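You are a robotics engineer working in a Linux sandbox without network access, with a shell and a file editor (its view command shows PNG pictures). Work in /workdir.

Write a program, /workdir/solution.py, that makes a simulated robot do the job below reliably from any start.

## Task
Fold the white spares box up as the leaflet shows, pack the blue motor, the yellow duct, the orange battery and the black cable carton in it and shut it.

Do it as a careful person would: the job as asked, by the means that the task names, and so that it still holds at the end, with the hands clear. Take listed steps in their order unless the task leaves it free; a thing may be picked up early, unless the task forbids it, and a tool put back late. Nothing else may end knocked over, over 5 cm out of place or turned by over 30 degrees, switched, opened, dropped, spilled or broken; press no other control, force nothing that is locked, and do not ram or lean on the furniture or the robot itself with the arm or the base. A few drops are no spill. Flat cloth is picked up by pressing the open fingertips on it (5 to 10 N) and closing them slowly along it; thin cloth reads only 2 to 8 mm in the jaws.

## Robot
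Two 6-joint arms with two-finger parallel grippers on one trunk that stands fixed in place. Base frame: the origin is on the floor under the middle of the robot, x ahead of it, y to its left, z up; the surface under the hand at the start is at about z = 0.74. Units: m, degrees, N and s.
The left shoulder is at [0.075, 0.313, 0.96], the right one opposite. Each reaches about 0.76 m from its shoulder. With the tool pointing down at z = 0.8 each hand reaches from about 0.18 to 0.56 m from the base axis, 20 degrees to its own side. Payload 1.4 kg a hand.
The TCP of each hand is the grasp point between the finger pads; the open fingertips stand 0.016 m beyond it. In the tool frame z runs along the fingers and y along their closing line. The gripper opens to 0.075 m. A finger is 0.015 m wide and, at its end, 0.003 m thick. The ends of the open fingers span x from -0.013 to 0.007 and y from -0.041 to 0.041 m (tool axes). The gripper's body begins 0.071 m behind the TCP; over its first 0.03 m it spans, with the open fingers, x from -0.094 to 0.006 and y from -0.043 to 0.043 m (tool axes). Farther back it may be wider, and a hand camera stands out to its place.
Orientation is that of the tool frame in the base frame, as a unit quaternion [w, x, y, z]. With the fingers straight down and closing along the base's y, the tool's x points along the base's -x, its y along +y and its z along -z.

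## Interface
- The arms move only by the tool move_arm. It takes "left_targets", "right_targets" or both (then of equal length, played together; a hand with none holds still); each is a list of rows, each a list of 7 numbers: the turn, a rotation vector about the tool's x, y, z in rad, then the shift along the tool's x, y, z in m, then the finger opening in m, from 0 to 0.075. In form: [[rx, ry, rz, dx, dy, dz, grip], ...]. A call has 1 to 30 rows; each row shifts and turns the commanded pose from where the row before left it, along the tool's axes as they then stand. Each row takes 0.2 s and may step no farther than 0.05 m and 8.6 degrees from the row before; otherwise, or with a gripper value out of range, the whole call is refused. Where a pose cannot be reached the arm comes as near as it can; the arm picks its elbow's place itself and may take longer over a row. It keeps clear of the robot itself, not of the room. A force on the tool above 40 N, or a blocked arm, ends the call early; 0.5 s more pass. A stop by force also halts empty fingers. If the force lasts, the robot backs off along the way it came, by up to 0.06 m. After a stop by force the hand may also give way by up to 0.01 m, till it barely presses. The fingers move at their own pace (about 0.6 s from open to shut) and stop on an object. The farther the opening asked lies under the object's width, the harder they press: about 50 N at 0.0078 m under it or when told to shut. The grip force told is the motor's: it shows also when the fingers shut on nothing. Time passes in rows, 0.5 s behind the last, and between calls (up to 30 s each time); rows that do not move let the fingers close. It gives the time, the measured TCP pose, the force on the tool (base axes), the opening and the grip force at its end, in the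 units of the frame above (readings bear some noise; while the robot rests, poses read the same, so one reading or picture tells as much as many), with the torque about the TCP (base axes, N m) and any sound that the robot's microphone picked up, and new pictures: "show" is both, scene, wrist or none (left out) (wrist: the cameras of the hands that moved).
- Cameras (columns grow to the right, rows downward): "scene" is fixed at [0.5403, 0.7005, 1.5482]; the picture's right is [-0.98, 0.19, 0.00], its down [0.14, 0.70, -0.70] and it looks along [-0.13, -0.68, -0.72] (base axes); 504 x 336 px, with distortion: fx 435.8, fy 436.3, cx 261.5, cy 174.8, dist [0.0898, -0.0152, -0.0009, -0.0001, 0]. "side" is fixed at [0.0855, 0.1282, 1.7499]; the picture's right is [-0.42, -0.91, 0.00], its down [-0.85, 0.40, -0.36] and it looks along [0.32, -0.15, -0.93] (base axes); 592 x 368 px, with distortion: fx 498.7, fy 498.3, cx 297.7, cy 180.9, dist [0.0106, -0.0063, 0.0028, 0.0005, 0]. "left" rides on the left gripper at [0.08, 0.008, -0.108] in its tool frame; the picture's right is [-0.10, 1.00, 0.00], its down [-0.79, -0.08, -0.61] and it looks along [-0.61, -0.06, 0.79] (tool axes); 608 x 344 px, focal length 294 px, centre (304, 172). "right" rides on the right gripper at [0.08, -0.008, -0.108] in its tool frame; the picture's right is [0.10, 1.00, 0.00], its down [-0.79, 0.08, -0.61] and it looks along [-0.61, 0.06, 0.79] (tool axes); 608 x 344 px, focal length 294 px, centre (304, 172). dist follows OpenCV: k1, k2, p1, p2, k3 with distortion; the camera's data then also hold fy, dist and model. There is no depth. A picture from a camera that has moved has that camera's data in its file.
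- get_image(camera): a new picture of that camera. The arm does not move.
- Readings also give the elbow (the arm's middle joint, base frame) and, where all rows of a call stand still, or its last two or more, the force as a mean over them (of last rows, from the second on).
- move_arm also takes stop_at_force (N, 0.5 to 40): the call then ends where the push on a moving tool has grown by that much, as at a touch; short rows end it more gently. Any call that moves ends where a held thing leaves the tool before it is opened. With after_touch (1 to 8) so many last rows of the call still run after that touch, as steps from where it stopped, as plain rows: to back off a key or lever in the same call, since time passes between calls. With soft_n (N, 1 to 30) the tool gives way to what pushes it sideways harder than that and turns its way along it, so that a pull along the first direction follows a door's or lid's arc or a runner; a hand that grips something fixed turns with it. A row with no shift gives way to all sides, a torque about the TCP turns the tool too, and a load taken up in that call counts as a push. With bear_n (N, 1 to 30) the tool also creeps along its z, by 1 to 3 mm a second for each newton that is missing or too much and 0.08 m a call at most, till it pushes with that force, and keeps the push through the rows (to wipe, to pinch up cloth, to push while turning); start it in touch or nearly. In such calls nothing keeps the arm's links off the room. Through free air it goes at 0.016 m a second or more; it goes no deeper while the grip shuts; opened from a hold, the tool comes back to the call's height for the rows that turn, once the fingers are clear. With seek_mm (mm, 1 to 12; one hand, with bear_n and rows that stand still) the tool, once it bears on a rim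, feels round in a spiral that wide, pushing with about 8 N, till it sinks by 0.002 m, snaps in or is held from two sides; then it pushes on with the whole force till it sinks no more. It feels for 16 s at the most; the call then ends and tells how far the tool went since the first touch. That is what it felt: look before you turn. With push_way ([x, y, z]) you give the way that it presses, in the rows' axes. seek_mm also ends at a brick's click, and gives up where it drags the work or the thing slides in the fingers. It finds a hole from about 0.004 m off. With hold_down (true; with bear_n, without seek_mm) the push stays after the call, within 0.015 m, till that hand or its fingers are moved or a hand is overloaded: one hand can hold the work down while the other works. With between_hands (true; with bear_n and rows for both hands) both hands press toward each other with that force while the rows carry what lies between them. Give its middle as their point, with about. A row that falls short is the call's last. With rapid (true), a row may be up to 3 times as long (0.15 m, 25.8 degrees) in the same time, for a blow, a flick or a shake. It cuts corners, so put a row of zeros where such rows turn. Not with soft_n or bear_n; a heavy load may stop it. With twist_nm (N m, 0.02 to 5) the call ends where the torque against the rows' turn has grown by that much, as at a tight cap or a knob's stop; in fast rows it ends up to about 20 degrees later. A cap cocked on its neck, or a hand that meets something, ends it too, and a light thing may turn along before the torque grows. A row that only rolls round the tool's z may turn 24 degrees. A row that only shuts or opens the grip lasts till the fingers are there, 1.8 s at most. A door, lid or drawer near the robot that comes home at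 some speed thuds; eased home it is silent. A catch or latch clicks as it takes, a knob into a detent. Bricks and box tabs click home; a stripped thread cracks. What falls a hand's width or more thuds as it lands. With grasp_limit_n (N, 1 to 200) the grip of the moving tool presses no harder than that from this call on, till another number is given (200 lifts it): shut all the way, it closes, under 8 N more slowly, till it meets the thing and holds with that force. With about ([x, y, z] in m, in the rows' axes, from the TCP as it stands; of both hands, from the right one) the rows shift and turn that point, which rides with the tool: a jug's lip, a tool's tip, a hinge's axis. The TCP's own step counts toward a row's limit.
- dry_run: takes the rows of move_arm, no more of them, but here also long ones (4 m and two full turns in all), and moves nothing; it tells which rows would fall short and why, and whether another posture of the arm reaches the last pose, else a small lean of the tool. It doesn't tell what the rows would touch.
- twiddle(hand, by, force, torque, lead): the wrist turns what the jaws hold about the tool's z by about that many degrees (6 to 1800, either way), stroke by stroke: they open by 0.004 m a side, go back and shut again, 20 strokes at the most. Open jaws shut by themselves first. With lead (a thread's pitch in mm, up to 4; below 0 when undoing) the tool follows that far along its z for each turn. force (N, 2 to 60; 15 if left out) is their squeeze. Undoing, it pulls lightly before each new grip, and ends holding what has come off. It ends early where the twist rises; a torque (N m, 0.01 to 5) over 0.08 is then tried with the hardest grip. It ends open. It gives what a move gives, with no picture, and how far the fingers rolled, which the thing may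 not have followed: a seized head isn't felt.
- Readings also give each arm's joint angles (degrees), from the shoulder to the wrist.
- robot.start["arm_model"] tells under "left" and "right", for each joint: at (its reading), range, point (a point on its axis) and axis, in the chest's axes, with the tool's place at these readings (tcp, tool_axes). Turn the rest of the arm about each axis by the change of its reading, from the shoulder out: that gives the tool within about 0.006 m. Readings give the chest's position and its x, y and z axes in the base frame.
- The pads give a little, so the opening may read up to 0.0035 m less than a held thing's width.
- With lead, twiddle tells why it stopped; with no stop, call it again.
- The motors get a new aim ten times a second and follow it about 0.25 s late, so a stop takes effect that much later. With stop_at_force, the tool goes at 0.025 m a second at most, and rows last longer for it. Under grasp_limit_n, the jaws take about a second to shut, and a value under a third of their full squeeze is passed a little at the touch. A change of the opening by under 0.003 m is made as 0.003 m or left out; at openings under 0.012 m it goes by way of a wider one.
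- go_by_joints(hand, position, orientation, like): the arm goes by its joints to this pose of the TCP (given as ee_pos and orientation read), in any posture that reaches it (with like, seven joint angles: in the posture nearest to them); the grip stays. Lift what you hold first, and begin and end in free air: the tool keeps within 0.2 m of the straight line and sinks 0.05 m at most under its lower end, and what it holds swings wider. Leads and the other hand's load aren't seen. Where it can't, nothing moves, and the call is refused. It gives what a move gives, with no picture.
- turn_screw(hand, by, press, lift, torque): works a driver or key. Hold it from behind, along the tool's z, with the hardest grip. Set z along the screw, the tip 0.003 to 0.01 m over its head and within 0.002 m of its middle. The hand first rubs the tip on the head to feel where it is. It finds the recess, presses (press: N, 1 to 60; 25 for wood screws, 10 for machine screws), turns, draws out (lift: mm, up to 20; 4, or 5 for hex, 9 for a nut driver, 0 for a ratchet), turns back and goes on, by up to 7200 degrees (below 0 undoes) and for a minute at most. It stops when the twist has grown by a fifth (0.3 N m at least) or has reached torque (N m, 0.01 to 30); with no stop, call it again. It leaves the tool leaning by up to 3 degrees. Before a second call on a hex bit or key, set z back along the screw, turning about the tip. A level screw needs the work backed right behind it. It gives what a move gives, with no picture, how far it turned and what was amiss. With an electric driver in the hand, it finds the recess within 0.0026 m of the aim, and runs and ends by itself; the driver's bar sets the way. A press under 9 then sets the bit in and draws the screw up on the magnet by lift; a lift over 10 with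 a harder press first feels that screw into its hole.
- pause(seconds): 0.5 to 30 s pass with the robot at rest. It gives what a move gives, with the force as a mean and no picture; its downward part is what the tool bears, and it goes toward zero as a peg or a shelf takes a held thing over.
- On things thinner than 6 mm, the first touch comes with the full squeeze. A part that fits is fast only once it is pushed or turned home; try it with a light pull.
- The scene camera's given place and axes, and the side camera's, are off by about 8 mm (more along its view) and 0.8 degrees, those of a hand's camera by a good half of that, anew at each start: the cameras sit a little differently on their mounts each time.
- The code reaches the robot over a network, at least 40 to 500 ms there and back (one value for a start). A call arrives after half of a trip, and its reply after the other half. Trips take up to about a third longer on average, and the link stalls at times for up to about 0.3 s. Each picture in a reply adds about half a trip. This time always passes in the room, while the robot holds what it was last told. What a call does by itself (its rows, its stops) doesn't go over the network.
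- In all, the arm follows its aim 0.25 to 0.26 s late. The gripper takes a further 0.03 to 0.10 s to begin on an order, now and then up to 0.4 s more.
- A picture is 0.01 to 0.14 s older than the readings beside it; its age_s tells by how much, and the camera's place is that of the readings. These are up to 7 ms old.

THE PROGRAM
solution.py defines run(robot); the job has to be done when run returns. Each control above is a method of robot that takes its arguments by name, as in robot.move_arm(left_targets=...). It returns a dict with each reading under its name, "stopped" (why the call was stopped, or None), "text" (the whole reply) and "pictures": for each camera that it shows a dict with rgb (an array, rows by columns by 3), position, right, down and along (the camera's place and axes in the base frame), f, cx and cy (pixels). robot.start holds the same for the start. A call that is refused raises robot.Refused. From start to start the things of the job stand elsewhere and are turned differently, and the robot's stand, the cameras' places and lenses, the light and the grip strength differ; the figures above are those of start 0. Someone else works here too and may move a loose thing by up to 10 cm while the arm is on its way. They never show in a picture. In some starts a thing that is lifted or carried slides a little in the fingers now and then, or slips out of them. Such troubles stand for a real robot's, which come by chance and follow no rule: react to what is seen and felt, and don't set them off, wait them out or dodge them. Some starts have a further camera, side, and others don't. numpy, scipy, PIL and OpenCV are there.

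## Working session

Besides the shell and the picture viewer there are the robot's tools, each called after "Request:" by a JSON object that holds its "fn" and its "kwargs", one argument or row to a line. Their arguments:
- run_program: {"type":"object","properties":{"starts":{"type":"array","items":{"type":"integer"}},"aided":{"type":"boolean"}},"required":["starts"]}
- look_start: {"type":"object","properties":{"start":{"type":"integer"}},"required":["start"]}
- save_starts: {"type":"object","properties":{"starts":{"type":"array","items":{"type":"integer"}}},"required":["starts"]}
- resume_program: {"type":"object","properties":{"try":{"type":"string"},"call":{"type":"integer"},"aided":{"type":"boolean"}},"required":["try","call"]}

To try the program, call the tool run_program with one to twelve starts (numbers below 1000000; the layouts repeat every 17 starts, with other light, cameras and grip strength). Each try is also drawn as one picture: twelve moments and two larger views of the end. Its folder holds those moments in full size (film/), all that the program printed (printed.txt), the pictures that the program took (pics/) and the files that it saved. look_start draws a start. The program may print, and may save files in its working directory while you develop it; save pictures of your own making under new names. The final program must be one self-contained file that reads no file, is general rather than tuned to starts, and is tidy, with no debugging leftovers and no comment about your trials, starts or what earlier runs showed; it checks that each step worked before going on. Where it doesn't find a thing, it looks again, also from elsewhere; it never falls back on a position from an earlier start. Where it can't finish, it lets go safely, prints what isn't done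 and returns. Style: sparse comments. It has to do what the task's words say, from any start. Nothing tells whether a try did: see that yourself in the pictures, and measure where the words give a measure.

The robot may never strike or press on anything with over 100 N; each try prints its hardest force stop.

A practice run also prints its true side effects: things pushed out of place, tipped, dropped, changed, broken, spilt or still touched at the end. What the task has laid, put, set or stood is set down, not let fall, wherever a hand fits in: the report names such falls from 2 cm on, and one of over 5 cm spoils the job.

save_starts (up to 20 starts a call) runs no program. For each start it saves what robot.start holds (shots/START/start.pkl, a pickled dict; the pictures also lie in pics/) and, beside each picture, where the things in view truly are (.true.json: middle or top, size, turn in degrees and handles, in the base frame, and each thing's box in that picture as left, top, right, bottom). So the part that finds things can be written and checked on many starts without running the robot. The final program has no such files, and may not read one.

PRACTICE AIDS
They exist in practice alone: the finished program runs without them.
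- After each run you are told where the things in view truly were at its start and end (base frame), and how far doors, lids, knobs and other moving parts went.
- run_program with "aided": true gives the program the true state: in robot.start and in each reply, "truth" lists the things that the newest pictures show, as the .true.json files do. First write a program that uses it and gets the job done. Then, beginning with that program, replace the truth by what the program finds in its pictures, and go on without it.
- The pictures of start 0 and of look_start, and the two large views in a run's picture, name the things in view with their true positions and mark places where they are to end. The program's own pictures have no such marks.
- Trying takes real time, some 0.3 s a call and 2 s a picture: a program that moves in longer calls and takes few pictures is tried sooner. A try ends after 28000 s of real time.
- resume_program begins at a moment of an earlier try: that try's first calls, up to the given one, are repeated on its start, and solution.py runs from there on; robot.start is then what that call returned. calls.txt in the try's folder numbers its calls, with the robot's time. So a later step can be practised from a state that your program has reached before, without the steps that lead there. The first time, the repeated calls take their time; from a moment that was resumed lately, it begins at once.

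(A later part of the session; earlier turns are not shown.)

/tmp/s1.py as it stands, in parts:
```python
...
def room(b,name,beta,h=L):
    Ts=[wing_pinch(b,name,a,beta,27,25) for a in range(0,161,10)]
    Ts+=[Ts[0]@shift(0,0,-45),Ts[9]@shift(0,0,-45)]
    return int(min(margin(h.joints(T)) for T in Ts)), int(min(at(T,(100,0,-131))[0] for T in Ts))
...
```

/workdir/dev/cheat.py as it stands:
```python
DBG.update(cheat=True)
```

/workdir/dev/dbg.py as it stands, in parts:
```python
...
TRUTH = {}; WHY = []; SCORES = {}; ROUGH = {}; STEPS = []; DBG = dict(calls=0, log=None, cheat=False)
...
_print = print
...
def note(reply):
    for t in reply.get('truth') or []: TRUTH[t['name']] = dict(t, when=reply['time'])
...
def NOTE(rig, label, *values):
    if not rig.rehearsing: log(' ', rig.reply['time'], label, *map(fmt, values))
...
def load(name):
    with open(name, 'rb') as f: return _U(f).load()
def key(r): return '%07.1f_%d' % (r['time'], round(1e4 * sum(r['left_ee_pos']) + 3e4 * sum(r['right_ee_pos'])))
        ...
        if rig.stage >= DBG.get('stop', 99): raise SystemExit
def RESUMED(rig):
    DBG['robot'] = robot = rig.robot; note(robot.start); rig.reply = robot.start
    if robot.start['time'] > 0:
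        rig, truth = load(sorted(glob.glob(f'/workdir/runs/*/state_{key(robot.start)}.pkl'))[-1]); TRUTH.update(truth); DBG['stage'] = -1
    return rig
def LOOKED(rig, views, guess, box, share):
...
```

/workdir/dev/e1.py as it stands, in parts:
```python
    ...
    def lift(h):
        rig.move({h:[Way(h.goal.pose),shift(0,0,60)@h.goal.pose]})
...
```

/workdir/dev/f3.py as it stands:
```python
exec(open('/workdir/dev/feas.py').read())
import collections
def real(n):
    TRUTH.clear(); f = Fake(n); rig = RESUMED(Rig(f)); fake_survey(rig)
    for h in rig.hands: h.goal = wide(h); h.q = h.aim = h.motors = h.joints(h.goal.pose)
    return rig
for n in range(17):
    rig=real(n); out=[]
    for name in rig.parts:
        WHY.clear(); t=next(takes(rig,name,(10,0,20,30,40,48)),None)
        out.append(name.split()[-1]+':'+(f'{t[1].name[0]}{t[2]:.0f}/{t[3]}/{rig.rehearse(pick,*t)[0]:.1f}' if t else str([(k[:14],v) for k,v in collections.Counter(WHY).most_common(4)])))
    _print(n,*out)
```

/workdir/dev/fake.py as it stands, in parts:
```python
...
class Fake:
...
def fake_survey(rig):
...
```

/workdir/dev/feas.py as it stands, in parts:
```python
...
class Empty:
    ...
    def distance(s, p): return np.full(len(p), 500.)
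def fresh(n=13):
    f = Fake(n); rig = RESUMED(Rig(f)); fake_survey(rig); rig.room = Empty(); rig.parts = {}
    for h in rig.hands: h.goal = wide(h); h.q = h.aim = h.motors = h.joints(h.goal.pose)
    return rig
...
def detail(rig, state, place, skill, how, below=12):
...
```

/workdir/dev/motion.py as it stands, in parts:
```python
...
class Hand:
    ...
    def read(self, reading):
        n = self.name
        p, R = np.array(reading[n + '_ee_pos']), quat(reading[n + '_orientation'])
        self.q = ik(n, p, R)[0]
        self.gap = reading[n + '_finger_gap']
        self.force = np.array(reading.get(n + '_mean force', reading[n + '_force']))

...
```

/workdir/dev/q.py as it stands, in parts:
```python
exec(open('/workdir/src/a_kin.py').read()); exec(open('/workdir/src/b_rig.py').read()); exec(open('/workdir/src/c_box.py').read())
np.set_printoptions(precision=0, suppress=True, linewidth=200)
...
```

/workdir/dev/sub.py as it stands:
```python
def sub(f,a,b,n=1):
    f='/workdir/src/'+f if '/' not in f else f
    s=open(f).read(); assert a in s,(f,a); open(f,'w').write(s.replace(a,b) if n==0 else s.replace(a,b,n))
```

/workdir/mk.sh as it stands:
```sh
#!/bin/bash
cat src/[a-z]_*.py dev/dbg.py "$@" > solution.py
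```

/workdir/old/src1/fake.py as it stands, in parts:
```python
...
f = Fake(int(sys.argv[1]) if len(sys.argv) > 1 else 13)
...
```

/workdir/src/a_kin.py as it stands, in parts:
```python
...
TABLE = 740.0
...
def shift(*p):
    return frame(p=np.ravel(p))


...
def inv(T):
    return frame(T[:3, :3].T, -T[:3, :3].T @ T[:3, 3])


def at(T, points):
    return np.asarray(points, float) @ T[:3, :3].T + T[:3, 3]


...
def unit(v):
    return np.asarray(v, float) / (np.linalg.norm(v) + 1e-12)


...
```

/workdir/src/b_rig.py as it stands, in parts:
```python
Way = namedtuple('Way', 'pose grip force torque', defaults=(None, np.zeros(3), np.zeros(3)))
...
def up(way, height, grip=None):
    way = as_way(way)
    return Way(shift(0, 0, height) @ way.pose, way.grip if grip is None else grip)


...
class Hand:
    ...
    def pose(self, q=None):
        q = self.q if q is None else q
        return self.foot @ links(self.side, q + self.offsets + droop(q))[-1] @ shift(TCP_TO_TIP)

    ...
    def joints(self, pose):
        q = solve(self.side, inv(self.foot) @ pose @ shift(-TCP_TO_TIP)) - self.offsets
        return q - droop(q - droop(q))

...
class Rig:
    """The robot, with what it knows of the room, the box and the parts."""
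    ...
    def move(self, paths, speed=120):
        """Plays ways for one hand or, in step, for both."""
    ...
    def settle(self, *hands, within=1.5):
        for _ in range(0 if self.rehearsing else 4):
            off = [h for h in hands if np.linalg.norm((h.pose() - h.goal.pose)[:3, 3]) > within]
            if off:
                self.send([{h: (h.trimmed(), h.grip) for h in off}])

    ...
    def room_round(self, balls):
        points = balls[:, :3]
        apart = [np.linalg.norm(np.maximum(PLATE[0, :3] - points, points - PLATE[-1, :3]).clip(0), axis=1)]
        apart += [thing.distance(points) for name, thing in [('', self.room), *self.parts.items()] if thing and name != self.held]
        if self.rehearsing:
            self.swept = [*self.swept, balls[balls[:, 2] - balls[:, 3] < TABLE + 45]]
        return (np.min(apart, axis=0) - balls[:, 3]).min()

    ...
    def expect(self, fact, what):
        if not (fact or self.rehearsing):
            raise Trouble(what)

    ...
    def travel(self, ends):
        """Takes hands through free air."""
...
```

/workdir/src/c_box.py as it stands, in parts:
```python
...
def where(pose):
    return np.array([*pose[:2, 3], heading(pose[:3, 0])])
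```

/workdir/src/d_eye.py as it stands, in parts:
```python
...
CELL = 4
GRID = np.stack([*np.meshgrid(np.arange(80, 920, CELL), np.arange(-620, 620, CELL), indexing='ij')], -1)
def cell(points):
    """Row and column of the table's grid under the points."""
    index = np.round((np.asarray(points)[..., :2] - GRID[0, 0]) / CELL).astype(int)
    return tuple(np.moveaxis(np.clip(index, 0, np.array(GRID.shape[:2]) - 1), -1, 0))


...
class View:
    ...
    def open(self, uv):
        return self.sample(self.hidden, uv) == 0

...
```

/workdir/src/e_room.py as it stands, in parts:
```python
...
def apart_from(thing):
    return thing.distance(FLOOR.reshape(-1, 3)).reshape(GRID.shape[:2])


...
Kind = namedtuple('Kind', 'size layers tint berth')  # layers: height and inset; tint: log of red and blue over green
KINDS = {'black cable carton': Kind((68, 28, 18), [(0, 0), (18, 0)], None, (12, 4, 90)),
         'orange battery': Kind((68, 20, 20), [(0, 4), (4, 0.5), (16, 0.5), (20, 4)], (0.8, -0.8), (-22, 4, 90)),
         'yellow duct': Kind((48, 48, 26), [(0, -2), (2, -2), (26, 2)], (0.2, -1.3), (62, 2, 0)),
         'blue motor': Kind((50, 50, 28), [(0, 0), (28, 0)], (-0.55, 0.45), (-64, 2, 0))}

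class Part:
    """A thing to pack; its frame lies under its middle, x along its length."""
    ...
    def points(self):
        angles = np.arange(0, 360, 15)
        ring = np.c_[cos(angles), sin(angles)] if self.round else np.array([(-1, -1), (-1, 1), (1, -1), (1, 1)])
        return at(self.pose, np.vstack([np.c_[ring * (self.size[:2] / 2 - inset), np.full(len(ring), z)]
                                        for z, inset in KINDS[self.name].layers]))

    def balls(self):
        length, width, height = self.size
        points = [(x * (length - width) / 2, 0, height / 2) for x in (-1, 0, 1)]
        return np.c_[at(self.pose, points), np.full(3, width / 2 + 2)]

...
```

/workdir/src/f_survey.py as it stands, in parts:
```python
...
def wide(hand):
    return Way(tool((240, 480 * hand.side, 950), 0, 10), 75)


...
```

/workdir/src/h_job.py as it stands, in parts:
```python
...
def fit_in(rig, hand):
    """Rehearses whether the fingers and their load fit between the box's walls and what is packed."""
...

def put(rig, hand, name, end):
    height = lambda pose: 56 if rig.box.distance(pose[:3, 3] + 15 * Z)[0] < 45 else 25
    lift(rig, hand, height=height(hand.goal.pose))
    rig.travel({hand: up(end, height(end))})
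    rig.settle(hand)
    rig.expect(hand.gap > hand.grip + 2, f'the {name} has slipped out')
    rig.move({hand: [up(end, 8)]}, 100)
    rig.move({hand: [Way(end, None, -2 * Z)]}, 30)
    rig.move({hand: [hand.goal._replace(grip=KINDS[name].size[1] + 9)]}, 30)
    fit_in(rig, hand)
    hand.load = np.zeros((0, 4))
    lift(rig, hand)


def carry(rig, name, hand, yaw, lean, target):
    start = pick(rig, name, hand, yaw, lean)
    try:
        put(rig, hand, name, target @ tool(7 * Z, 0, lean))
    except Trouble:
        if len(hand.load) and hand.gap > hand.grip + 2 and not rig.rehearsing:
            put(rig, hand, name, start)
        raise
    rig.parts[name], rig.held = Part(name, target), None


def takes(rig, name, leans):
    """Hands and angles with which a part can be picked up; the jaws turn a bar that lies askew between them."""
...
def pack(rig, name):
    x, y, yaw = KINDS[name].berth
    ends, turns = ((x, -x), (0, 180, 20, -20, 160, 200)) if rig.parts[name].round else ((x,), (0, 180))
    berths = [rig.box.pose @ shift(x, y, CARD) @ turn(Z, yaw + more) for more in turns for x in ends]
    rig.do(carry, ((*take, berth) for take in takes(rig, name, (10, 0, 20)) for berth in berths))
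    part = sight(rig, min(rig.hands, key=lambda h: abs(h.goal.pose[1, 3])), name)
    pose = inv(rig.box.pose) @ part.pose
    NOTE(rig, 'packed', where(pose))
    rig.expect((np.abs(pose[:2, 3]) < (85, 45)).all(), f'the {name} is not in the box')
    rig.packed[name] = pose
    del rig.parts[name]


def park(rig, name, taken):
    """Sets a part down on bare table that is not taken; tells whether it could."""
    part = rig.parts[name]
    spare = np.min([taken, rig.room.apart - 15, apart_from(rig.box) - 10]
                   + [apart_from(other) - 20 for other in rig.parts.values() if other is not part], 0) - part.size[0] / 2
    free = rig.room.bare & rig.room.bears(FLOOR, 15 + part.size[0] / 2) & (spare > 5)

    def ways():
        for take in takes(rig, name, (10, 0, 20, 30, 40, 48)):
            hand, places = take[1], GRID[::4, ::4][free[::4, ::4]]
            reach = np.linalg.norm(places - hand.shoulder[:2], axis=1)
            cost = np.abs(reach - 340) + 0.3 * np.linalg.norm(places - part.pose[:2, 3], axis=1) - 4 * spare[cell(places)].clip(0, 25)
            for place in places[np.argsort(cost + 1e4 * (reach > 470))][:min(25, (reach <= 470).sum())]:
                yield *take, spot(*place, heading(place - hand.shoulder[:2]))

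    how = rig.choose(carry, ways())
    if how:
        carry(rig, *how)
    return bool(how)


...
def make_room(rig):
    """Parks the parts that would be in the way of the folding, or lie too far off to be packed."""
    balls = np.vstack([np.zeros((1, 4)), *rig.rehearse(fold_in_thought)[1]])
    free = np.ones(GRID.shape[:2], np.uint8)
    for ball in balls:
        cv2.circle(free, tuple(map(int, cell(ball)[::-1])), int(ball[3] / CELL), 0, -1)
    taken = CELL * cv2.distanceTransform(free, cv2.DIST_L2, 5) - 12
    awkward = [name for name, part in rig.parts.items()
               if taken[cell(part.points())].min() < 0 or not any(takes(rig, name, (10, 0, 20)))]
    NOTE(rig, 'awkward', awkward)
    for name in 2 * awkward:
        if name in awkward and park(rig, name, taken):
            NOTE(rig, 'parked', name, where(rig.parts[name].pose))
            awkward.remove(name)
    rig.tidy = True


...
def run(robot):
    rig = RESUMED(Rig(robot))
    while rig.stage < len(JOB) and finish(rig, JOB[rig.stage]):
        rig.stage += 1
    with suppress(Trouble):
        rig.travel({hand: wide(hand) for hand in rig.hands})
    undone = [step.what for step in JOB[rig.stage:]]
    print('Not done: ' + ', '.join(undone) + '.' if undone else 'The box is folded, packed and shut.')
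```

```bash
cd /workdir; python - <<'EOF'
exec(open('/workdir/dev/sub.py').read())
sub('h_job.py',"rig = RESUMED(Rig(robot))","rig = RESUMED(robot)")
sub('dev/dbg.py','''def RESUMED(rig):
    DBG['robot'] = robot = rig.robot; note(robot.start); rig.reply = robot.start
    if robot.start['time'] > 0:
        rig, truth = load(sorted(glob.glob(f'/workdir/runs/*/state_{key(robot.start)}.pkl'))[-1]); TRUTH.update(truth); DBG['stage'] = -1
''','''def RESUMED(robot):
    DBG['robot'] = robot; note(robot.start)
    if robot.start['time'] > 0:
        rig, truth = load(sorted(glob.glob(f'/workdir/runs/*/state_{key(robot.start)}.pkl'))[-1]); TRUTH.update(truth); DBG['stage'] = -1
    else:
        rig = Rig(robot); rig.reply = robot.start
''')
sub('dev/feas.py','RESUMED(Rig(f))','RESUMED(f)',0)
sub('dev/f3.py','RESUMED(Rig(f))','RESUMED(f)',0)
EOF
./mk.sh dev/cheat.py; ls runs/049_start13/state*|tail -1; cat /tmp/k1.txt /tmp/k2.txt
```

```text
runs/049_start13/state_00486.5_45453.pkl
  box [442.  69. 101.] off [0. 0. 0.] near/right 192 -280 {}
  0 awkward (black cable carton)
  22.9 parked black cable carton [368.  420.   21.3]
  22.9 move to [392.  10.  90.] shove (120 10)
  39.5 raise the sides 0.81
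  143.3 fold in the ears of the left side 1
  192.5 fold in the ears of the right side 1
  241.7 move to [390. -10.   0.] swing (left left side 1 15)
  259.3 roll in the front wall 0.76
  321.9 raise the lid 1
  351.0 move to [436. -55.   0.] swing (right front wall 1 15)
  366.2 fold the left wing 1
  402.5 move to [365. -30.  32.] swing (right front wall 1 15)
  417.9 fold the right wing 1
  449.4 move to [380.   0. -15.] swing (left front wall 1 15)
  465.4 fold the flap 1
  490.2 move to [385.  30. -75.] swing (left front wall 1 15)
  507.2 pack the black cable carton 1
>> Trying to pack the orange battery: there is no room to pack the orange battery.
      [('the left hand cannot reach so far', 208), ('the fingers would not fit', 37), ('the right hand cannot reach so far', 35), ('there is no room to carry', 10)]
  538.4 awkward ()
>> Trying to pack the orange battery: there is no room to pack the orange battery.
      [('the left hand cannot reach so far', 208), ('the fingers would not fit', 37), ('the right hand cannot reach so far', 35), ('there is no room to carry', 10)]
  542.2 awkward ()
>> Trying to pack the orange battery: there is no room to pack the orange battery.
      [('the left hand cannot reach so far', 208), ('the fingers would not fit', 37), ('the right hand cannot reach so far', 35), ('there is no room to carry', 10)]
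>> debug stop
0 time 542 calls 260 cpu 101 {'parks': 1, 'moves': 6, 'troubles': 3}
  box [521.  13.  91.] off [0. 0. 0.] near/right 324 -424 {}
  0 awkward (blue motor black cable carton)
  18.9 parked blue motor [368.  436.   23.8]
  36.2 parked black cable carton [ 384.  -348.    -8.4]
  36.2 move to [392.  10.  90.] shove (120 10)
  52.4 raise the sides 0.81
  156.2 fold in the ears of the left side 1
  205.4 fold in the ears of the right side 1
  254.8 move to [390. -10.   0.] swing (left left side 1 15)
  272.4 roll in the front wall 0.76
  335.0 move to [390. -10.  10.] swing (left front wall 1 15)
  350.2 raise the lid 1
  379.7 move to [436. -55.   0.] swing (right front wall 1 15)
  394.9 fold the left wing 1
  431.2 move to [387. -30.  32.] swing (right front wall 1 15)
  446.6 fold the right wing 1
  478.1 move to [380.   0. -15.] swing (left front wall 1 15)
  494.1 fold the flap 1
  518.9 move to [385.  30. -75.] swing (left front wall 1 15)
  535.9 pack the black cable carton 1
>> Trying to pack the orange battery: there is no room to pack the orange battery.
      [('the left hand cannot reach so far', 238), ('the right hand cannot reach so far', 37), ('the fingers would not fit', 9), ('there is no room to carry', 8)]
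  565.3 awkward ()
>> Trying to pack the orange battery: there is no room to pack the orange battery.
      [('the left hand cannot reach so far', 238), ('the right hand cannot reach so far', 37), ('the fingers would not fit', 9), ('there is no room to carry', 8)]
  569.1 awkward ()
>> Trying to pack the orange battery: there is no room to pack the orange battery.
      [('the left hand cannot reach so far', 238), ('the right hand cannot reach so far', 37), ('the fingers would not fit', 9), ('there is no room to carry', 8)]
>> debug stop
2 time 569 calls 279 cpu 45 {'parks': 2, 'moves': 7, 'troubles': 3}
  box [265.  56. -72.] off [0. 0. 0.] near/right 192 -324 {}
  0 awkward (blue motor orange battery black cable carton)
  17.1 parked blue motor [320.  372.   15.5]
  34.2 parked black cable carton [ 512. -220.   10.]
  34.2 move to [326.  10. -90.] shove (120 10)
  50.0 raise the sides 0.81
  153.8 move to [ 326.   10. -100.] swing (left left side -1 15)
  168.6 fold in the ears of the left side 0.28
  222.4 move to [326.  66. -80.] swing (left left side -1 15)
  237.4 fold in the ears of the right side 0.29
  291.4 move to [390. -10. -10.] swing (right right side 1 15)
  308.0 roll in the front wall 1
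  371.8 raise the lid 0.63
  401.3 fold the left wing 0.41
  436.8 move to [365. -30.  32.] swing (left front wall 1 15)
  452.8 fold the right wing 1
  484.3 move to [380.   0. -15.] swing (left front wall 1 15)
  500.3 fold the flap 1
  525.1 move to [385.  30. -75.] swing (left front wall 1 15)
  542.1 pack the black cable carton 1
>> Trying to pack the orange battery: there is no room to pack the orange battery.
      [('an arm would come too near something', 175), ('the left hand cannot reach so far', 95), ('the right hand cannot reach so far', 19), ('the box would touch something', 6)]
  571.3 awkward (orange battery)
>> Trying to pack the orange battery: there is no room to pack the orange battery.
      [('an arm would come too near something', 175), ('the left hand cannot reach so far', 95), ('the right hand cannot reach so far', 19), ('the box would touch something', 6)]
  575.1 awkward (orange battery)
>> Trying to pack the orange battery: there is no room to pack the orange battery.
      [('an arm would come too near something', 175), ('the left hand cannot reach so far', 95), ('the right hand cannot reach so far', 19), ('the box would touch something', 6)]
>> debug stop
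5 time 575 calls 279 cpu 57 {'parks': 2, 'moves': 7, 'troubles': 3}
  box [410.  22. 159.] off [0. 0. 0.] near/right 220 -420 {}
  0 awkward (blue motor orange battery)
  17.9 parked blue motor [272.  564.   51.2]
  36.0 parked orange battery [ 336.  -364.   -13.1]
  36.0 move to [392.  10.  90.] shove (120 0)
  53.6 raise the sides 0.81
  160.4 move to [392.  10.  90.] swing (left left side 1 15)
  176.0 fold in the ears of the left side 1
  225.2 fold in the ears of the right side 1
  274.4 move to [390. -10.   0.] swing (left left side 1 15)
  292.0 roll in the front wall 0.76
  354.6 move to [368. -10.   0.] swing (left front wall 1 15)
  369.8 raise the lid 0.71
  398.9 move to [436. -55.   0.] swing (right front wall 1 15)
  414.1 fold the left wing 1
  450.4 move to [365. -30.  32.] swing (right front wall 1 15)
  465.8 fold the right wing 1
  497.3 move to [380.   0. -15.] swing (left front wall 1 15)
  513.3 fold the flap 1
  538.1 move to [385.  30. -75.] swing (left front wall 1 15)
  555.1 pack the black cable carton 1
>> Trying to pack the orange battery: there is no room to pack the orange battery.
      [('the left hand cannot reach so far', 242), ('the right hand cannot reach so far', 29), ('the fingers would not fit', 17), ('there is no room to carry', 9)]
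  584.5 awkward ()
>> Trying to pack the orange battery: there is no room to pack the orange battery.
      [('the left hand cannot reach so far', 242), ('the right hand cannot reach so far', 29), ('the fingers would not fit', 17), ('there is no room to carry', 9)]
  588.3 awkward ()
>> Trying to pack the orange battery: there is no room to pack the orange battery.
      [('the left hand cannot reach so far', 242), ('the right hand cannot reach so far', 29), ('the fingers would not fit', 17), ('there is no room to carry', 9)]
>> debug stop
7 time 588 calls 287 cpu 69 {'parks': 2, 'moves': 8, 'troubles': 3}
  box [ 320. -127. -119.] off [0. 0. 0.] near/right 192 -580 {}
  0 awkward (blue motor yellow duct orange battery)
  17.9 parked blue motor [368.  452.   26.3]
  36.6 parked yellow duct [256.  516.   47.8]
  53.9 parked orange battery [ 384.  -396.   -16.5]
  53.9 move to [392.  10. -90.] shove (120 10)
  71.1 raise the sides 0.81
  175.7 fold in the ears of the left side 1
  229.3 fold in the ears of the right side 1
  282.3 move to [390. -10. -10.] swing (right left side -1 15)
  299.5 roll in the front wall 1
  363.3 move to [368. -66.  10.] swing (left front wall 1 15)
  378.7 raise the lid 1
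  408.2 move to [436. -55.   0.] swing (right front wall 1 15)
  423.6 fold the left wing 1
  459.9 move to [365. -30.  32.] swing (right front wall 1 15)
  475.3 fold the right wing 1
  506.8 move to [380.   0. -15.] swing (left front wall 1 15)
  522.8 fold the flap 1
  547.6 move to [385.  30. -75.] swing (left front wall 1 15)
  564.6 pack the black cable carton 1
>> Trying to pack the orange battery: there is no room to pack the orange battery.
      [('the left hand cannot reach so far', 243), ('the right hand cannot reach so far', 29), ('the fingers would not fit', 17), ('there is no room to carry', 9)]
  593.8 awkward ()
>> Trying to pack the orange battery: there is no room to pack the orange battery.
      [('the left hand cannot reach so far', 243), ('the right hand cannot reach so far', 29), ('the fingers would not fit', 17), ('there is no room to carry', 9)]
  597.6 awkward ()
>> Trying to pack the orange battery: there is no room to pack the orange battery.
      [('the left hand cannot reach so far', 243), ('the right hand cannot reach so far', 29), ('the fingers would not fit', 17), ('there is no room to carry', 9)]
>> debug stop
11 time 598 calls 290 cpu 71 {'parks': 3, 'moves': 7, 'troubles': 3}
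  box [359. -51. -95.] off [0. 0. 0.] near/right 192 -376 {}
  0 awkward (blue motor yellow duct orange battery black cable carton)
  17.5 parked blue motor [368.  308.    1.5]
  34.8 parked yellow duct [240.  596.   58.7]
  51.5 parked orange battery [ 480.  -316.    -2.2]
  68.2 parked black cable carton [ 384.  -316.    -2.8]
  68.2 raise the sides 0.81
  173.4 fold in the ears of the left side 1
  227.0 fold in the ears of the right side 0.75
  280.0 move to [390. -10. -10.] swing (right left side -1 15)
  297.2 roll in the front wall 1
  361.0 raise the lid 0.63
  390.5 fold the left wing 0.41
  426.0 move to [365. -30.  32.] swing (left front wall 1 15)
  442.0 fold the right wing 1
  473.5 move to [380.   0. -15.] swing (left front wall 1 15)
  489.5 fold the flap 1
  514.3 move to [385.  30. -75.] swing (left front wall 1 15)
  531.3 pack the black cable carton 1
>> Trying to pack the orange battery: there is no room to pack the orange battery.
      [('the left hand cannot reach so far', 241), ('the right hand cannot reach so far', 30), ('the fingers would not fit', 16), ('there is no room to carry', 9)]
  560.5 awkward ()
>> Trying to pack the orange battery: there is no room to pack the orange battery.
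      [('the left hand cannot reach so far', 241), ('the right hand cannot reach so far', 30), ('the fingers would not fit', 16), ('there is no room to carry', 9)]
  564.3 awkward ()
>> Trying to pack the orange battery: there is no room to pack the orange battery.
      [('the left hand cannot reach so far', 241), ('the right hand cannot reach so far', 30), ('the fingers would not fit', 16), ('there is no room to carry', 9)]
>> debug stop
14 time 564 calls 277 cpu 62 {'parks': 4, 'moves': 4, 'troubles': 3}
  box [365.  34. -98.] off [0. 0. 0.] near/right 228 -324 {}
  0 awkward (blue motor yellow duct orange battery)
  16.5 parked blue motor [384.  372.   12.5]
  31.6 parked yellow duct [384.  292.   -1.4]
  50.5 parked orange battery [ 512.  -252.     6.1]
  50.5 raise the sides 0.81
  155.9 move to [370.  10. -90.] swing (left left side -1 15)
  170.9 fold in the ears of the left side 1
  224.1 fold in the ears of the right side 1
  277.3 move to [390. -10. -10.] swing (right left side -1 15)
  294.5 roll in the front wall 1
  358.3 raise the lid 0.63
  387.8 fold the left wing 0.41
  423.3 move to [365. -30.  32.] swing (left front wall 1 15)
  439.3 fold the right wing 1
  470.8 move to [380.   0. -15.] swing (left front wall 1 15)
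  486.8 fold the flap 1
  511.6 move to [385.  30. -75.] swing (left front wall 1 15)
  528.6 pack the black cable carton 1
>> Trying to pack the orange battery: there is no room to pack the orange battery.
      [('the left hand cannot reach so far', 243), ('the right hand cannot reach so far', 29), ('the fingers would not fit', 17), ('there is no room to carry', 9)]
  558.6 awkward ()
>> Trying to pack the orange battery: there is no room to pack the orange battery.
      [('the left hand cannot reach so far', 243), ('the right hand cannot reach so far', 29), ('the fingers would not fit', 17), ('there is no room to carry', 9)]
  562.4 awkward ()
>> Trying to pack the orange battery: there is no room to pack the orange battery.
      [('the left hand cannot reach so far', 243), ('the right hand cannot reach so far', 29), ('the fingers would not fit', 17), ('there is no room to carry', 9)]
>> debug stop
13 time 562 calls 274 cpu 61 {'parks': 3, 'moves': 5, 'troubles': 3}
```

Request:
{"fn": "resume_program", "kwargs": {
  "try": "049_start13",
  "call": 324,
  "aided": true
}}

```text
start 13: the program crashed; ended at 487 s after 0 calls; force stops 0; side effects: none; picture: runs/051_start13/film.png
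truly, at the start (base frame, m): white spares box middle [0.365, 0.034, 0.741], turned -98.0 degrees; blue motor middle [0.445, 0.357, 0.754], turned -2.0 degrees; white spares box inside top [0.367, 0.034, 0.743], turned -98.0 degrees; yellow duct middle [0.388, 0.245, 0.753], turned -75.0 degrees; orange battery middle [0.396, -0.182, 0.75], turned -99.0 degrees; black cable carton middle [0.605, -0.148, 0.749], turned 174.0 degrees; white spares box right side middle [0.347, -0.087, 0.741], turned to 0.0 degrees (shut 90.0, open 0.0); white spares box right front ear middle [0.267, -0.075, 0.741], turned to -0.0 degrees (shut 90.0, open 0.0); white spares box left front ear middle [0.302, 0.166, 0.741], turned to -0.0 degrees (shut 90.0, open 0.0); white spares box left side middle [0.383, 0.155, 0.741], turned to 0.0 degrees (shut 90.0, open 0.0); white spares box right back ear middle [0.426, -0.098, 0.741], turned to 0.0 degrees (shut 90.0, open 0.0); white spares box front wall middle [0.286, 0.045, 0.741], turned to -0.0 degrees (shut 90.0, open 0.0); white spares box left back ear middle [0.461, 0.143, 0.741], turned to 0.0 degrees (shut 90.0, open 0.0); white spares box wall top middle [0.263, 0.049, 0.741], turned to -0.0 degrees (shut 90.0, open 0.0); white spares box inner wall middle [0.239, 0.052, 0.741], turned to -0.0 degrees (shut 90.0, open 0.0); white spares box back wall middle [0.444, 0.022, 0.741], turned to -0.0 degrees (shut 90.0, open 0.0)
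truly, at the end (base frame, m): white spares box middle [0.391, 0.01, 0.741], turned -90.0 degrees; blue motor middle [0.38, 0.372, 0.754], turned 3.0 degrees; white spares box inside top [0.393, 0.01, 0.743], turned -90.0 degrees; yellow duct middle [0.364, 0.292, 0.753], turned -68.0 degrees; orange battery middle [0.504, -0.253, 0.75], turned -175.0 degrees; black cable carton middle [0.508, -0.173, 0.749], turned -163.0 degrees; white spares box right side middle [0.391, -0.092, 0.762], turned to 89.0 degrees (shut 90.0, open 0.0); white spares box left side middle [0.392, 0.111, 0.762], turned to 90.6 degrees (shut 90.0, open 0.0); white spares box right front ear middle [0.333, -0.066, 0.762], turned to 85.3 degrees (shut 90.0, open 0.0); white spares box left front ear middle [0.334, 0.086, 0.762], turned to 85.1 degrees (shut 90.0, open 0.0); white spares box right back ear middle [0.45, -0.07, 0.762], turned to 81.9 degrees (shut 90.0, open 0.0); white spares box left back ear middle [0.45, 0.087, 0.762], turned to 85.1 degrees (shut 90.0, open 0.0); spinner nut middle [0.365, 0.455, 0.749], turned -90.0 degrees; white spares box front wall middle [0.312, 0.01, 0.742], turned to 0.5 degrees (shut 90.0, open 0.0); white spares box wall top middle [0.288, 0.01, 0.742], turned to -0.0 degrees (shut 90.0, open 0.0); white spares box inner wall middle [0.264, 0.01, 0.742], turned to -0.0 degrees (shut 90.0, open 0.0)
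truly, parts that move: white spares box right side turns from 90 (shut) to 0 (open) degrees: 0 at the start, 0 to 89 on the way, 89 at the end; white spares box right front ear turns from 90 (shut) to 0 (open) degrees: -0 at the start, -0 to 85.3 on the way, 85.3 at the end; white spares box left front ear turns from 90 (shut) to 0 (open) degrees: -0 at the start, -0 to 85.1 on the way, 85.1 at the end; white spares box left side turns from 90 (shut) to 0 (open) degrees: 0 at the start, 0 to 90.6 on the way, 90.6 at the end; white spares box right back ear turns from 90 (shut) to 0 (open) degrees: 0 at the start, 0 to 81.9 on the way, 81.9 at the end; white spares box front wall turns from 90 (shut) to 0 (open) degrees: -0 at the start, -0 to 0.5 on the way, 0.5 at the end; white spares box left back ear turns from 90 (shut) to 0 (open) degrees: 0 at the start, 0 to 85.1 on the way, 85.1 at the end; white spares box wall top turns from 90 (shut) to 0 (open) degrees: -0 at the start, -0 to -0 on the way, -0 at the end
Traceback (most recent call last):
  File "solution.py", line 1971, in run
    try: _run(robot)
         ~~~~^^^^^^^
  File "solution.py", line 1872, in run
    rig = RESUMED(robot)
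  File "solution.py", line 1943, in RESUMED
    rig, truth = load(sorted(glob.glob(f'/workdir/runs/*/state_{key(robot.start)}.pkl'))[-1]); TRUTH.update(truth); DBG['stage'] = -1
                      ~~~~~~~~~~~~~~~~~~~~~~~~~~~~~~~~~~~~~~~~~~~~~~~~~~~~~~~~~~~~~~~~~~^^^^
IndexError: list index out of range
```

```bash
cd /workdir; python - <<'EOF'
exec(open('/workdir/dev/sub.py').read())
sub('dev/dbg.py',"""load(sorted(glob.glob(f'/workdir/runs/*/state_{key(robot.start)}.pkl'))[-1]);""","""load(min(sorted(glob.glob('/workdir/runs/*/state_*_*.pkl'))[::-1], key=lambda f: np.abs(np.array(f[:-4].split('_')[-2:], float) - np.array(key(robot.start).split('_'), float)) @ (20, 1)));""")
sub('e_room.py',"(12, 4, 90)","(17, 6, 90)")
sub('e_room.py',"(-22, 4, 90)","(-20, 6, 90)")
sub('e_room.py',"(62, 2, 0)","(66, 2, 0)")
sub('e_room.py',"(-64, 2, 0)","(-65, 2, 0)")
h='h_job.py'
sub(h,'''def put(rig, hand, name, end):
    height = lambda pose: 56 if rig.box.distance(pose[:3, 3] + 15 * Z)[0] < 45 else 25
    lift(rig, hand, height=height(hand.goal.pose))
    rig.travel({hand: up(end, height(end))})
    rig.settle(hand)
    rig.expect(hand.gap > hand.grip + 2, f'the {name} has slipped out')
    rig.move({hand: [up(end, 8)]}, 100)
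    rig.move({hand: [Way(end, None, -2 * Z)]}, 30)
    rig.move({hand: [hand.goal._replace(grip=KINDS[name].size[1] + 9)]}, 30)
    fit_in(rig, hand)
''','''def boxed(rig, pose):
    return (np.abs(at(inv(rig.box.pose), pose[:3, 3])[:2]) < (95, 52)).all()


def put(rig, hand, name, end):
    """Carries a part low and sets it down; in the box, round ones are then drawn clear of where the wings come down."""
    inside = boxed(rig, end)
    lift(rig, hand, height=56 if inside or boxed(rig, hand.goal.pose) else 25)
    rig.travel({hand: up(end, 56 if inside else 25)})
    rig.settle(hand)
    rig.expect(hand.gap > hand.grip + 2, f'the {name} has slipped out')
    rig.move({hand: [up(end, 8)]}, 80)
    rig.move({hand: [Way(end, None, -1.5 * Z)]}, 30)
    NOTE(rig, 'down', (hand.pose() - end)[:3, 3], hand.gap)
    rig.expect((hand.pose() - end)[2, 3] < 8, f'something is under the {name}')
    fit_in(rig, hand)
    if inside and rig.parts[name].round:
        rig.move({hand: [Way(shift(6 * unit((rig.box.pose - end)[:3, 3] * (1, 1, 0))) @ end, None, -0.5 * Z)]}, 30)
    rig.move({hand: [hand.goal._replace(grip=KINDS[name].size[1] + 9)]}, 30)
''')
sub(h,"rig.expect((np.abs(pose[:2, 3]) < (85, 45)).all(), f'the {name} is not in the box')","rig.expect(boxed(rig, part.pose), f'the {name} is not in the box')")
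sub(h,'''    free = np.ones(GRID.shape[:2], np.uint8)
    for ball in balls:
        cv2.circle(free, tuple(map(int, cell(ball)[::-1])), int(ball[3] / CELL), 0, -1)
    taken = CELL * cv2.distanceTransform(free, cv2.DIST_L2, 5) - 12
    awkward = [name for name, part in rig.parts.items()
               if taken[cell(part.points())].min() < 0 or not any(takes(rig, name, (10, 0, 20)))]
    NOTE(rig, 'awkward', awkward)
    for name in 2 * awkward:
        if name in awkward and park(rig, name, taken):
''','''    awkward = [name for name, part in rig.parts.items()
               if (part.distance(balls[:, :3]) - balls[:, 3]).min() < 10 or not any(takes(rig, name, (10, 0, 20)))]
    NOTE(rig, 'awkward', awkward)
    for name in 2 * awkward:
        if name in awkward and park(rig, name, balls):
''')
sub(h,'''def park(rig, name, taken):
    """Sets a part down on bare table that is not taken; tells whether it could."""
    part = rig.parts[name]
    spare = np.min([taken, rig.room.apart - 15, apart_from(rig.box) - 10]
''','''def park(rig, name, balls):
    """Sets a part down on bare table, clear of the balls; tells whether it could."""
    part, clear = rig.parts[name], np.ones(GRID.shape[:2], np.uint8)
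    for ball, square in zip(balls, (balls[:, 3] + 12) ** 2 - (balls[:, 2] - TABLE - part.size[2]).clip(0) ** 2):
        if square > 0:
            cv2.circle(clear, tuple(map(int, cell(ball)[::-1])), round(np.sqrt(square) / CELL), 0, -1)
    spare = np.min([CELL * cv2.distanceTransform(clear, cv2.DIST_L2, 5), rig.room.apart - 15, apart_from(rig.box) - 10]
''')
sub(h,"cost = np.abs(reach - 340) + 0.3 * np.linalg.norm(places - part.pose[:2, 3], axis=1) - 4 * spare[cell(places)].clip(0, 25)",
      "cost = np.abs(reach - 340) + 0.6 * np.linalg.norm(places - part.pose[:2, 3], axis=1) - 4 * spare[cell(places)].clip(0, 20)")
sub(h,"rig.parts[name], rig.held = Part(name, target), None","rig.parts[name], rig.held = Part(name, target), None")
sub('b_rig.py',"balls[balls[:, 2] - balls[:, 3] < TABLE + 45]","balls[balls[:, 2] - balls[:, 3] < TABLE + 40]")
EOF
./mk.sh dev/cheat.py; cat > dev/f3.py <<'EOF'
exec(open('/workdir/dev/feas.py').read())
def real(n):
    TRUTH.clear(); f = Fake(n); rig = RESUMED(f); fake_survey(rig)
    for h in rig.hands: h.goal = wide(h); h.q = h.aim = h.motors = h.joints(h.goal.pose)
    return rig
rig=real(5)
for yaw,lean in ((-56,0),(-56,-15),(-56,-25),(124,0),(124,10),(124,25),(100,10)):
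    detail(rig,{},tuple(where(rig.box.pose).round()),pick,('orange battery',rig.right,yaw,lean))
import types
r=types.SimpleNamespace(start=dict(time=486.5,left_ee_pos=[.3,.3,.9],right_ee_pos=[.3,-.3,.9])); _print(RESUMED(r).stage)
EOF
python dev/f3.py
```

```text
pick (np.float64(265.0), np.float64(56.0), np.float64(-72.0)) (orange battery right -56 0)
    cl:64 right plate -15.1 camera
pick (np.float64(265.0), np.float64(56.0), np.float64(-72.0)) (orange battery right -56 -15)
    cl:64 right plate 6.2 camera
pick (np.float64(265.0), np.float64(56.0), np.float64(-72.0)) (orange battery right -56 -25)
pick (np.float64(265.0), np.float64(56.0), np.float64(-72.0)) (orange battery right 124 0)
    cl:64 right plate -17.0 palm
pick (np.float64(265.0), np.float64(56.0), np.float64(-72.0)) (orange battery right 124 10)
    cl:64 right plate -17.0 palm
pick (np.float64(265.0), np.float64(56.0), np.float64(-72.0)) (orange battery right 124 25)
    cl:64 right plate -13.6 fingerA
pick (np.float64(265.0), np.float64(56.0), np.float64(-72.0)) (orange battery right 100 10)
    cl:64 right plate -11.1 fingerA
5
```

Request:
{"fn": "resume_program", "kwargs": {
  "try": "049_start13",
  "call": 324,
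  "aided": true
}}

```text
start 13: the program ran to its end; ended at 1007 s after 382 calls; force stops 0; side effects: none; picture: runs/052_start13/film.png
truly, at the start (base frame, m): white spares box middle [0.365, 0.034, 0.741], turned -98.0 degrees; blue motor middle [0.445, 0.357, 0.754], turned -2.0 degrees; white spares box inside top [0.367, 0.034, 0.743], turned -98.0 degrees; yellow duct middle [0.388, 0.245, 0.753], turned -75.0 degrees; orange battery middle [0.396, -0.182, 0.75], turned -99.0 degrees; black cable carton middle [0.605, -0.148, 0.749], turned 174.0 degrees; white spares box right side middle [0.347, -0.087, 0.741], turned to 0.0 degrees (shut 90.0, open 0.0); white spares box right front ear middle [0.267, -0.075, 0.741], turned to -0.0 degrees (shut 90.0, open 0.0); white spares box left front ear middle [0.302, 0.166, 0.741], turned to -0.0 degrees (shut 90.0, open 0.0); white spares box left side middle [0.383, 0.155, 0.741], turned to 0.0 degrees (shut 90.0, open 0.0); white spares box right back ear middle [0.426, -0.098, 0.741], turned to 0.0 degrees (shut 90.0, open 0.0); white spares box front wall middle [0.286, 0.045, 0.741], turned to -0.0 degrees (shut 90.0, open 0.0); white spares box left back ear middle [0.461, 0.143, 0.741], turned to 0.0 degrees (shut 90.0, open 0.0); white spares box wall top middle [0.263, 0.049, 0.741], turned to -0.0 degrees (shut 90.0, open 0.0); white spares box inner wall middle [0.239, 0.052, 0.741], turned to -0.0 degrees (shut 90.0, open 0.0); white spares box back wall middle [0.444, 0.022, 0.741], turned to -0.0 degrees (shut 90.0, open 0.0)
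truly, at the end (base frame, m): white spares box middle [0.375, -0.037, 0.741], turned -11.0 degrees; blue motor middle [0.38, 0.372, 0.754], turned 3.0 degrees; white spares box inside top [0.375, -0.035, 0.743], turned -11.0 degrees; yellow duct middle [0.364, 0.292, 0.753], turned -68.0 degrees; orange battery middle [0.504, -0.253, 0.75], turned -175.0 degrees; black cable carton middle [0.508, -0.173, 0.749], turned -163.0 degrees; spinner nut middle [0.365, 0.455, 0.749], turned -90.0 degrees; guard ring nut middle [0.36, 0.535, 0.746], turned -90.0 degrees; desk fan motor middle [0.36, 0.62, 0.778], turned -90.0 degrees; front guard middle [0.515, 0.495, 0.767], turned -90.0 degrees; white spares box lid flap middle [0.409, 0.145, 0.836], turned to 1.4 degrees (shut 90.0, open 0.0); white spares box left lid wing middle [0.29, 0.12, 0.787], turned to 0.9 degrees (shut 90.0, open 0.0); propeller middle [0.527, 0.665, 0.752], turned -75.0 degrees; white spares box wall top middle [0.364, -0.092, 0.783], turned to 89.4 degrees (shut 90.0, open 0.0); white spares box lid middle [0.4, 0.098, 0.785], turned to 40.7 degrees (shut 90.0, open 0.0); white spares box front wall middle [0.364, -0.096, 0.762], turned to 89.2 degrees (shut 90.0, open 0.0)
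truly, parts that move: white spares box right side turns from 90 (shut) to 0 (open) degrees: 0 at the start, 0 to 90 on the way, 89.4 at the end; white spares box right front ear turns from 90 (shut) to 0 (open) degrees: -0 at the start, -0 to 90.1 on the way, 89.5 at the end; white spares box left front ear turns from 90 (shut) to 0 (open) degrees: -0 at the start, -0 to 90.1 on the way, 89.5 at the end; white spares box left side turns from 90 (shut) to 0 (open) degrees: 0 at the start, 0 to 90.8 on the way, 89.5 at the end; white spares box right back ear turns from 90 (shut) to 0 (open) degrees: 0 at the start, 0 to 81.9 on the way, 81.2 at the end; white spares box front wall turns from 90 (shut) to 0 (open) degrees: -0 at the start, -0.1 to 90.6 on the way, 89.2 at the end; white spares box left back ear turns from 90 (shut) to 0 (open) degrees: 0 at the start, 0 to 85.1 on the way, 81.5 at the end; white spares box wall top turns from 90 (shut) to 0 (open) degrees: -0 at the start, -0 to 98.4 on the way, 89.4 at the end
Not done: raise the lid, fold the left wing, fold the right wing, fold the flap, pack the black cable carton, pack the orange battery, pack the yellow duct, pack the blue motor, shut the lid.
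```

```bash
cd /workdir; cut -c1-170 runs/052_start13/log.txt | head -50
```

```text
== 486.5 stage 5 roll in the front wall | cpu 1
  486.5 move to [390. -10. -10.] swing (right right side 1 15)
  506.4 look [389.6 -10.  -10. ] share 0.69 off [-1.2  0.   0.3] 
  506.4 roll in the front wall 0.82
  522.6 pressed [-3.6 -1.4 -0.2]
  536.7 look [392.2 -10.  -10.7] share 0.69 off [-0.7  1.1  0.7] LB 84/81 FW 20/20 WT 1/1 IW -1/0
  545.3 pressed [-0.6  7.4 -5.4]
  551.4 scoop [-1.9 77.3  5.4]
  556.3 curl [  1.5 -14.   23.8] 35.0
  559.0 down [  0.8 -10.2   3.9]
  563.7 squeezed [-2.2 -9.3  3.2] 8.5
  ! 571.5 heard: click, click
  571.5 latch [  0.5 -54.5   5.4] 9.1
  578.8 look [394.6  -4.5 -10.7] share 0.66 off [-0.5  1.7  0.7] LF 83/90 RF 82/90 FW 86/89 WT 94/81 IW 99/98 CHEAT
== 578.8 stage 6 raise the lid | cpu 6
  578.8 raise the lid 0.63
  615.2 look [394.2  -4.9 -10.6] share 0.69 off [-0.5 -0.8  0.7] BW 8/5 LID 27/32 FL 3/1 CHEAT
  615.2 raise the lid 0.63
  650.0 look [393.   -7.7 -10.7] share 0.67 off [-0.5 -1.6  0.6] LF 85/90? RF 84/90? BW 8/5 LID 31/34 FL 3/1
  650.0 raise the lid 1
  684.6 look [390.9 -10.3 -10.6] share 0.68 off [-0.7 -1.2  0.7] LF 83/90? RF 83/90? BW 9/6 LID 31/35 FL 3/1 CHEAT
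  684.6 raise the lid 0.66
  719.2 look [390.6 -13.4 -10.9] share 0.68 off [-0.9 -1.4  0.4] LF 83/90? RF 83/90? BW 8/6 LID 32/36 FL 3/1
  719.2 raise the lid 1
  755.0 look [389.6 -17.  -10.8] share 0.66 off [-0.  -0.8  0.5] LF 82/90? RF 82/90? BW 8/6 LID 33/36 FL 3/1
  755.0 raise the lid 1
  789.5 look [386.3 -20.6 -10.8] share 0.69 off [-0.3 -0.5  0.5] LF 82/90? RF 82/90? FW 86/89 BW 8/6 LID 34/37 FL 3/1
  789.5 raise the lid 1
  825.7 look [383.  -22.7 -10.4] share 0.67 off [-0.6 -0.6  0.9] LF 82/90? RF 82/90? FW 86/89 IW 96/93 BW 7/6 LID 36/38 FL 3/1
  825.7 raise the lid 1
  860.0 look [379.8 -23.6 -10. ] share 0.67 off [-0.8 -0.6  0.3] LF 81/90? RF 83/90? FW 86/89 IW 96/91 BW 7/6 LID 37/39 FL 3/1 CHEAT
  860.0 raise the lid 0.78
  894.7 look [379.7 -27.3 -10.3] share 0.67 off [-0.9 -0.3  0. ] LF 81/90? RF 82/90? FW 86/89 BW 8/6 LID 38/40 FL 4/1
  894.7 raise the lid 1
  930.9 look [377.8 -30.9 -10.5] share 0.68 off [-0.7 -0.9  0.8] LF 81/90? RF 82/90? FW 86/89 BW 8/6 LID 37/39 FL 3/1
  930.9 raise the lid 1
  966.1 look [376.4 -34.3 -10.5] share 0.67 off [-0.2 -0.1  0.8] LF 81/90? RF 82/90? FW 86/89 BW 7/6 LID 38/40 FL 3/1
  966.1 raise the lid 1
  1002.1 look [376.  -37.4 -10.6] share 0.68 off [-0.5 -0.4  0.8] LF 81/90? RF 81/90? FW 86/89 BW 8/6 LID 38/41 FL 3/1
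>> Not done: raise the lid, fold the left wing, fold the right wing, fold the flap, pack the black cable carton, pack the orange battery, pack the yellow duct, pack the b
```

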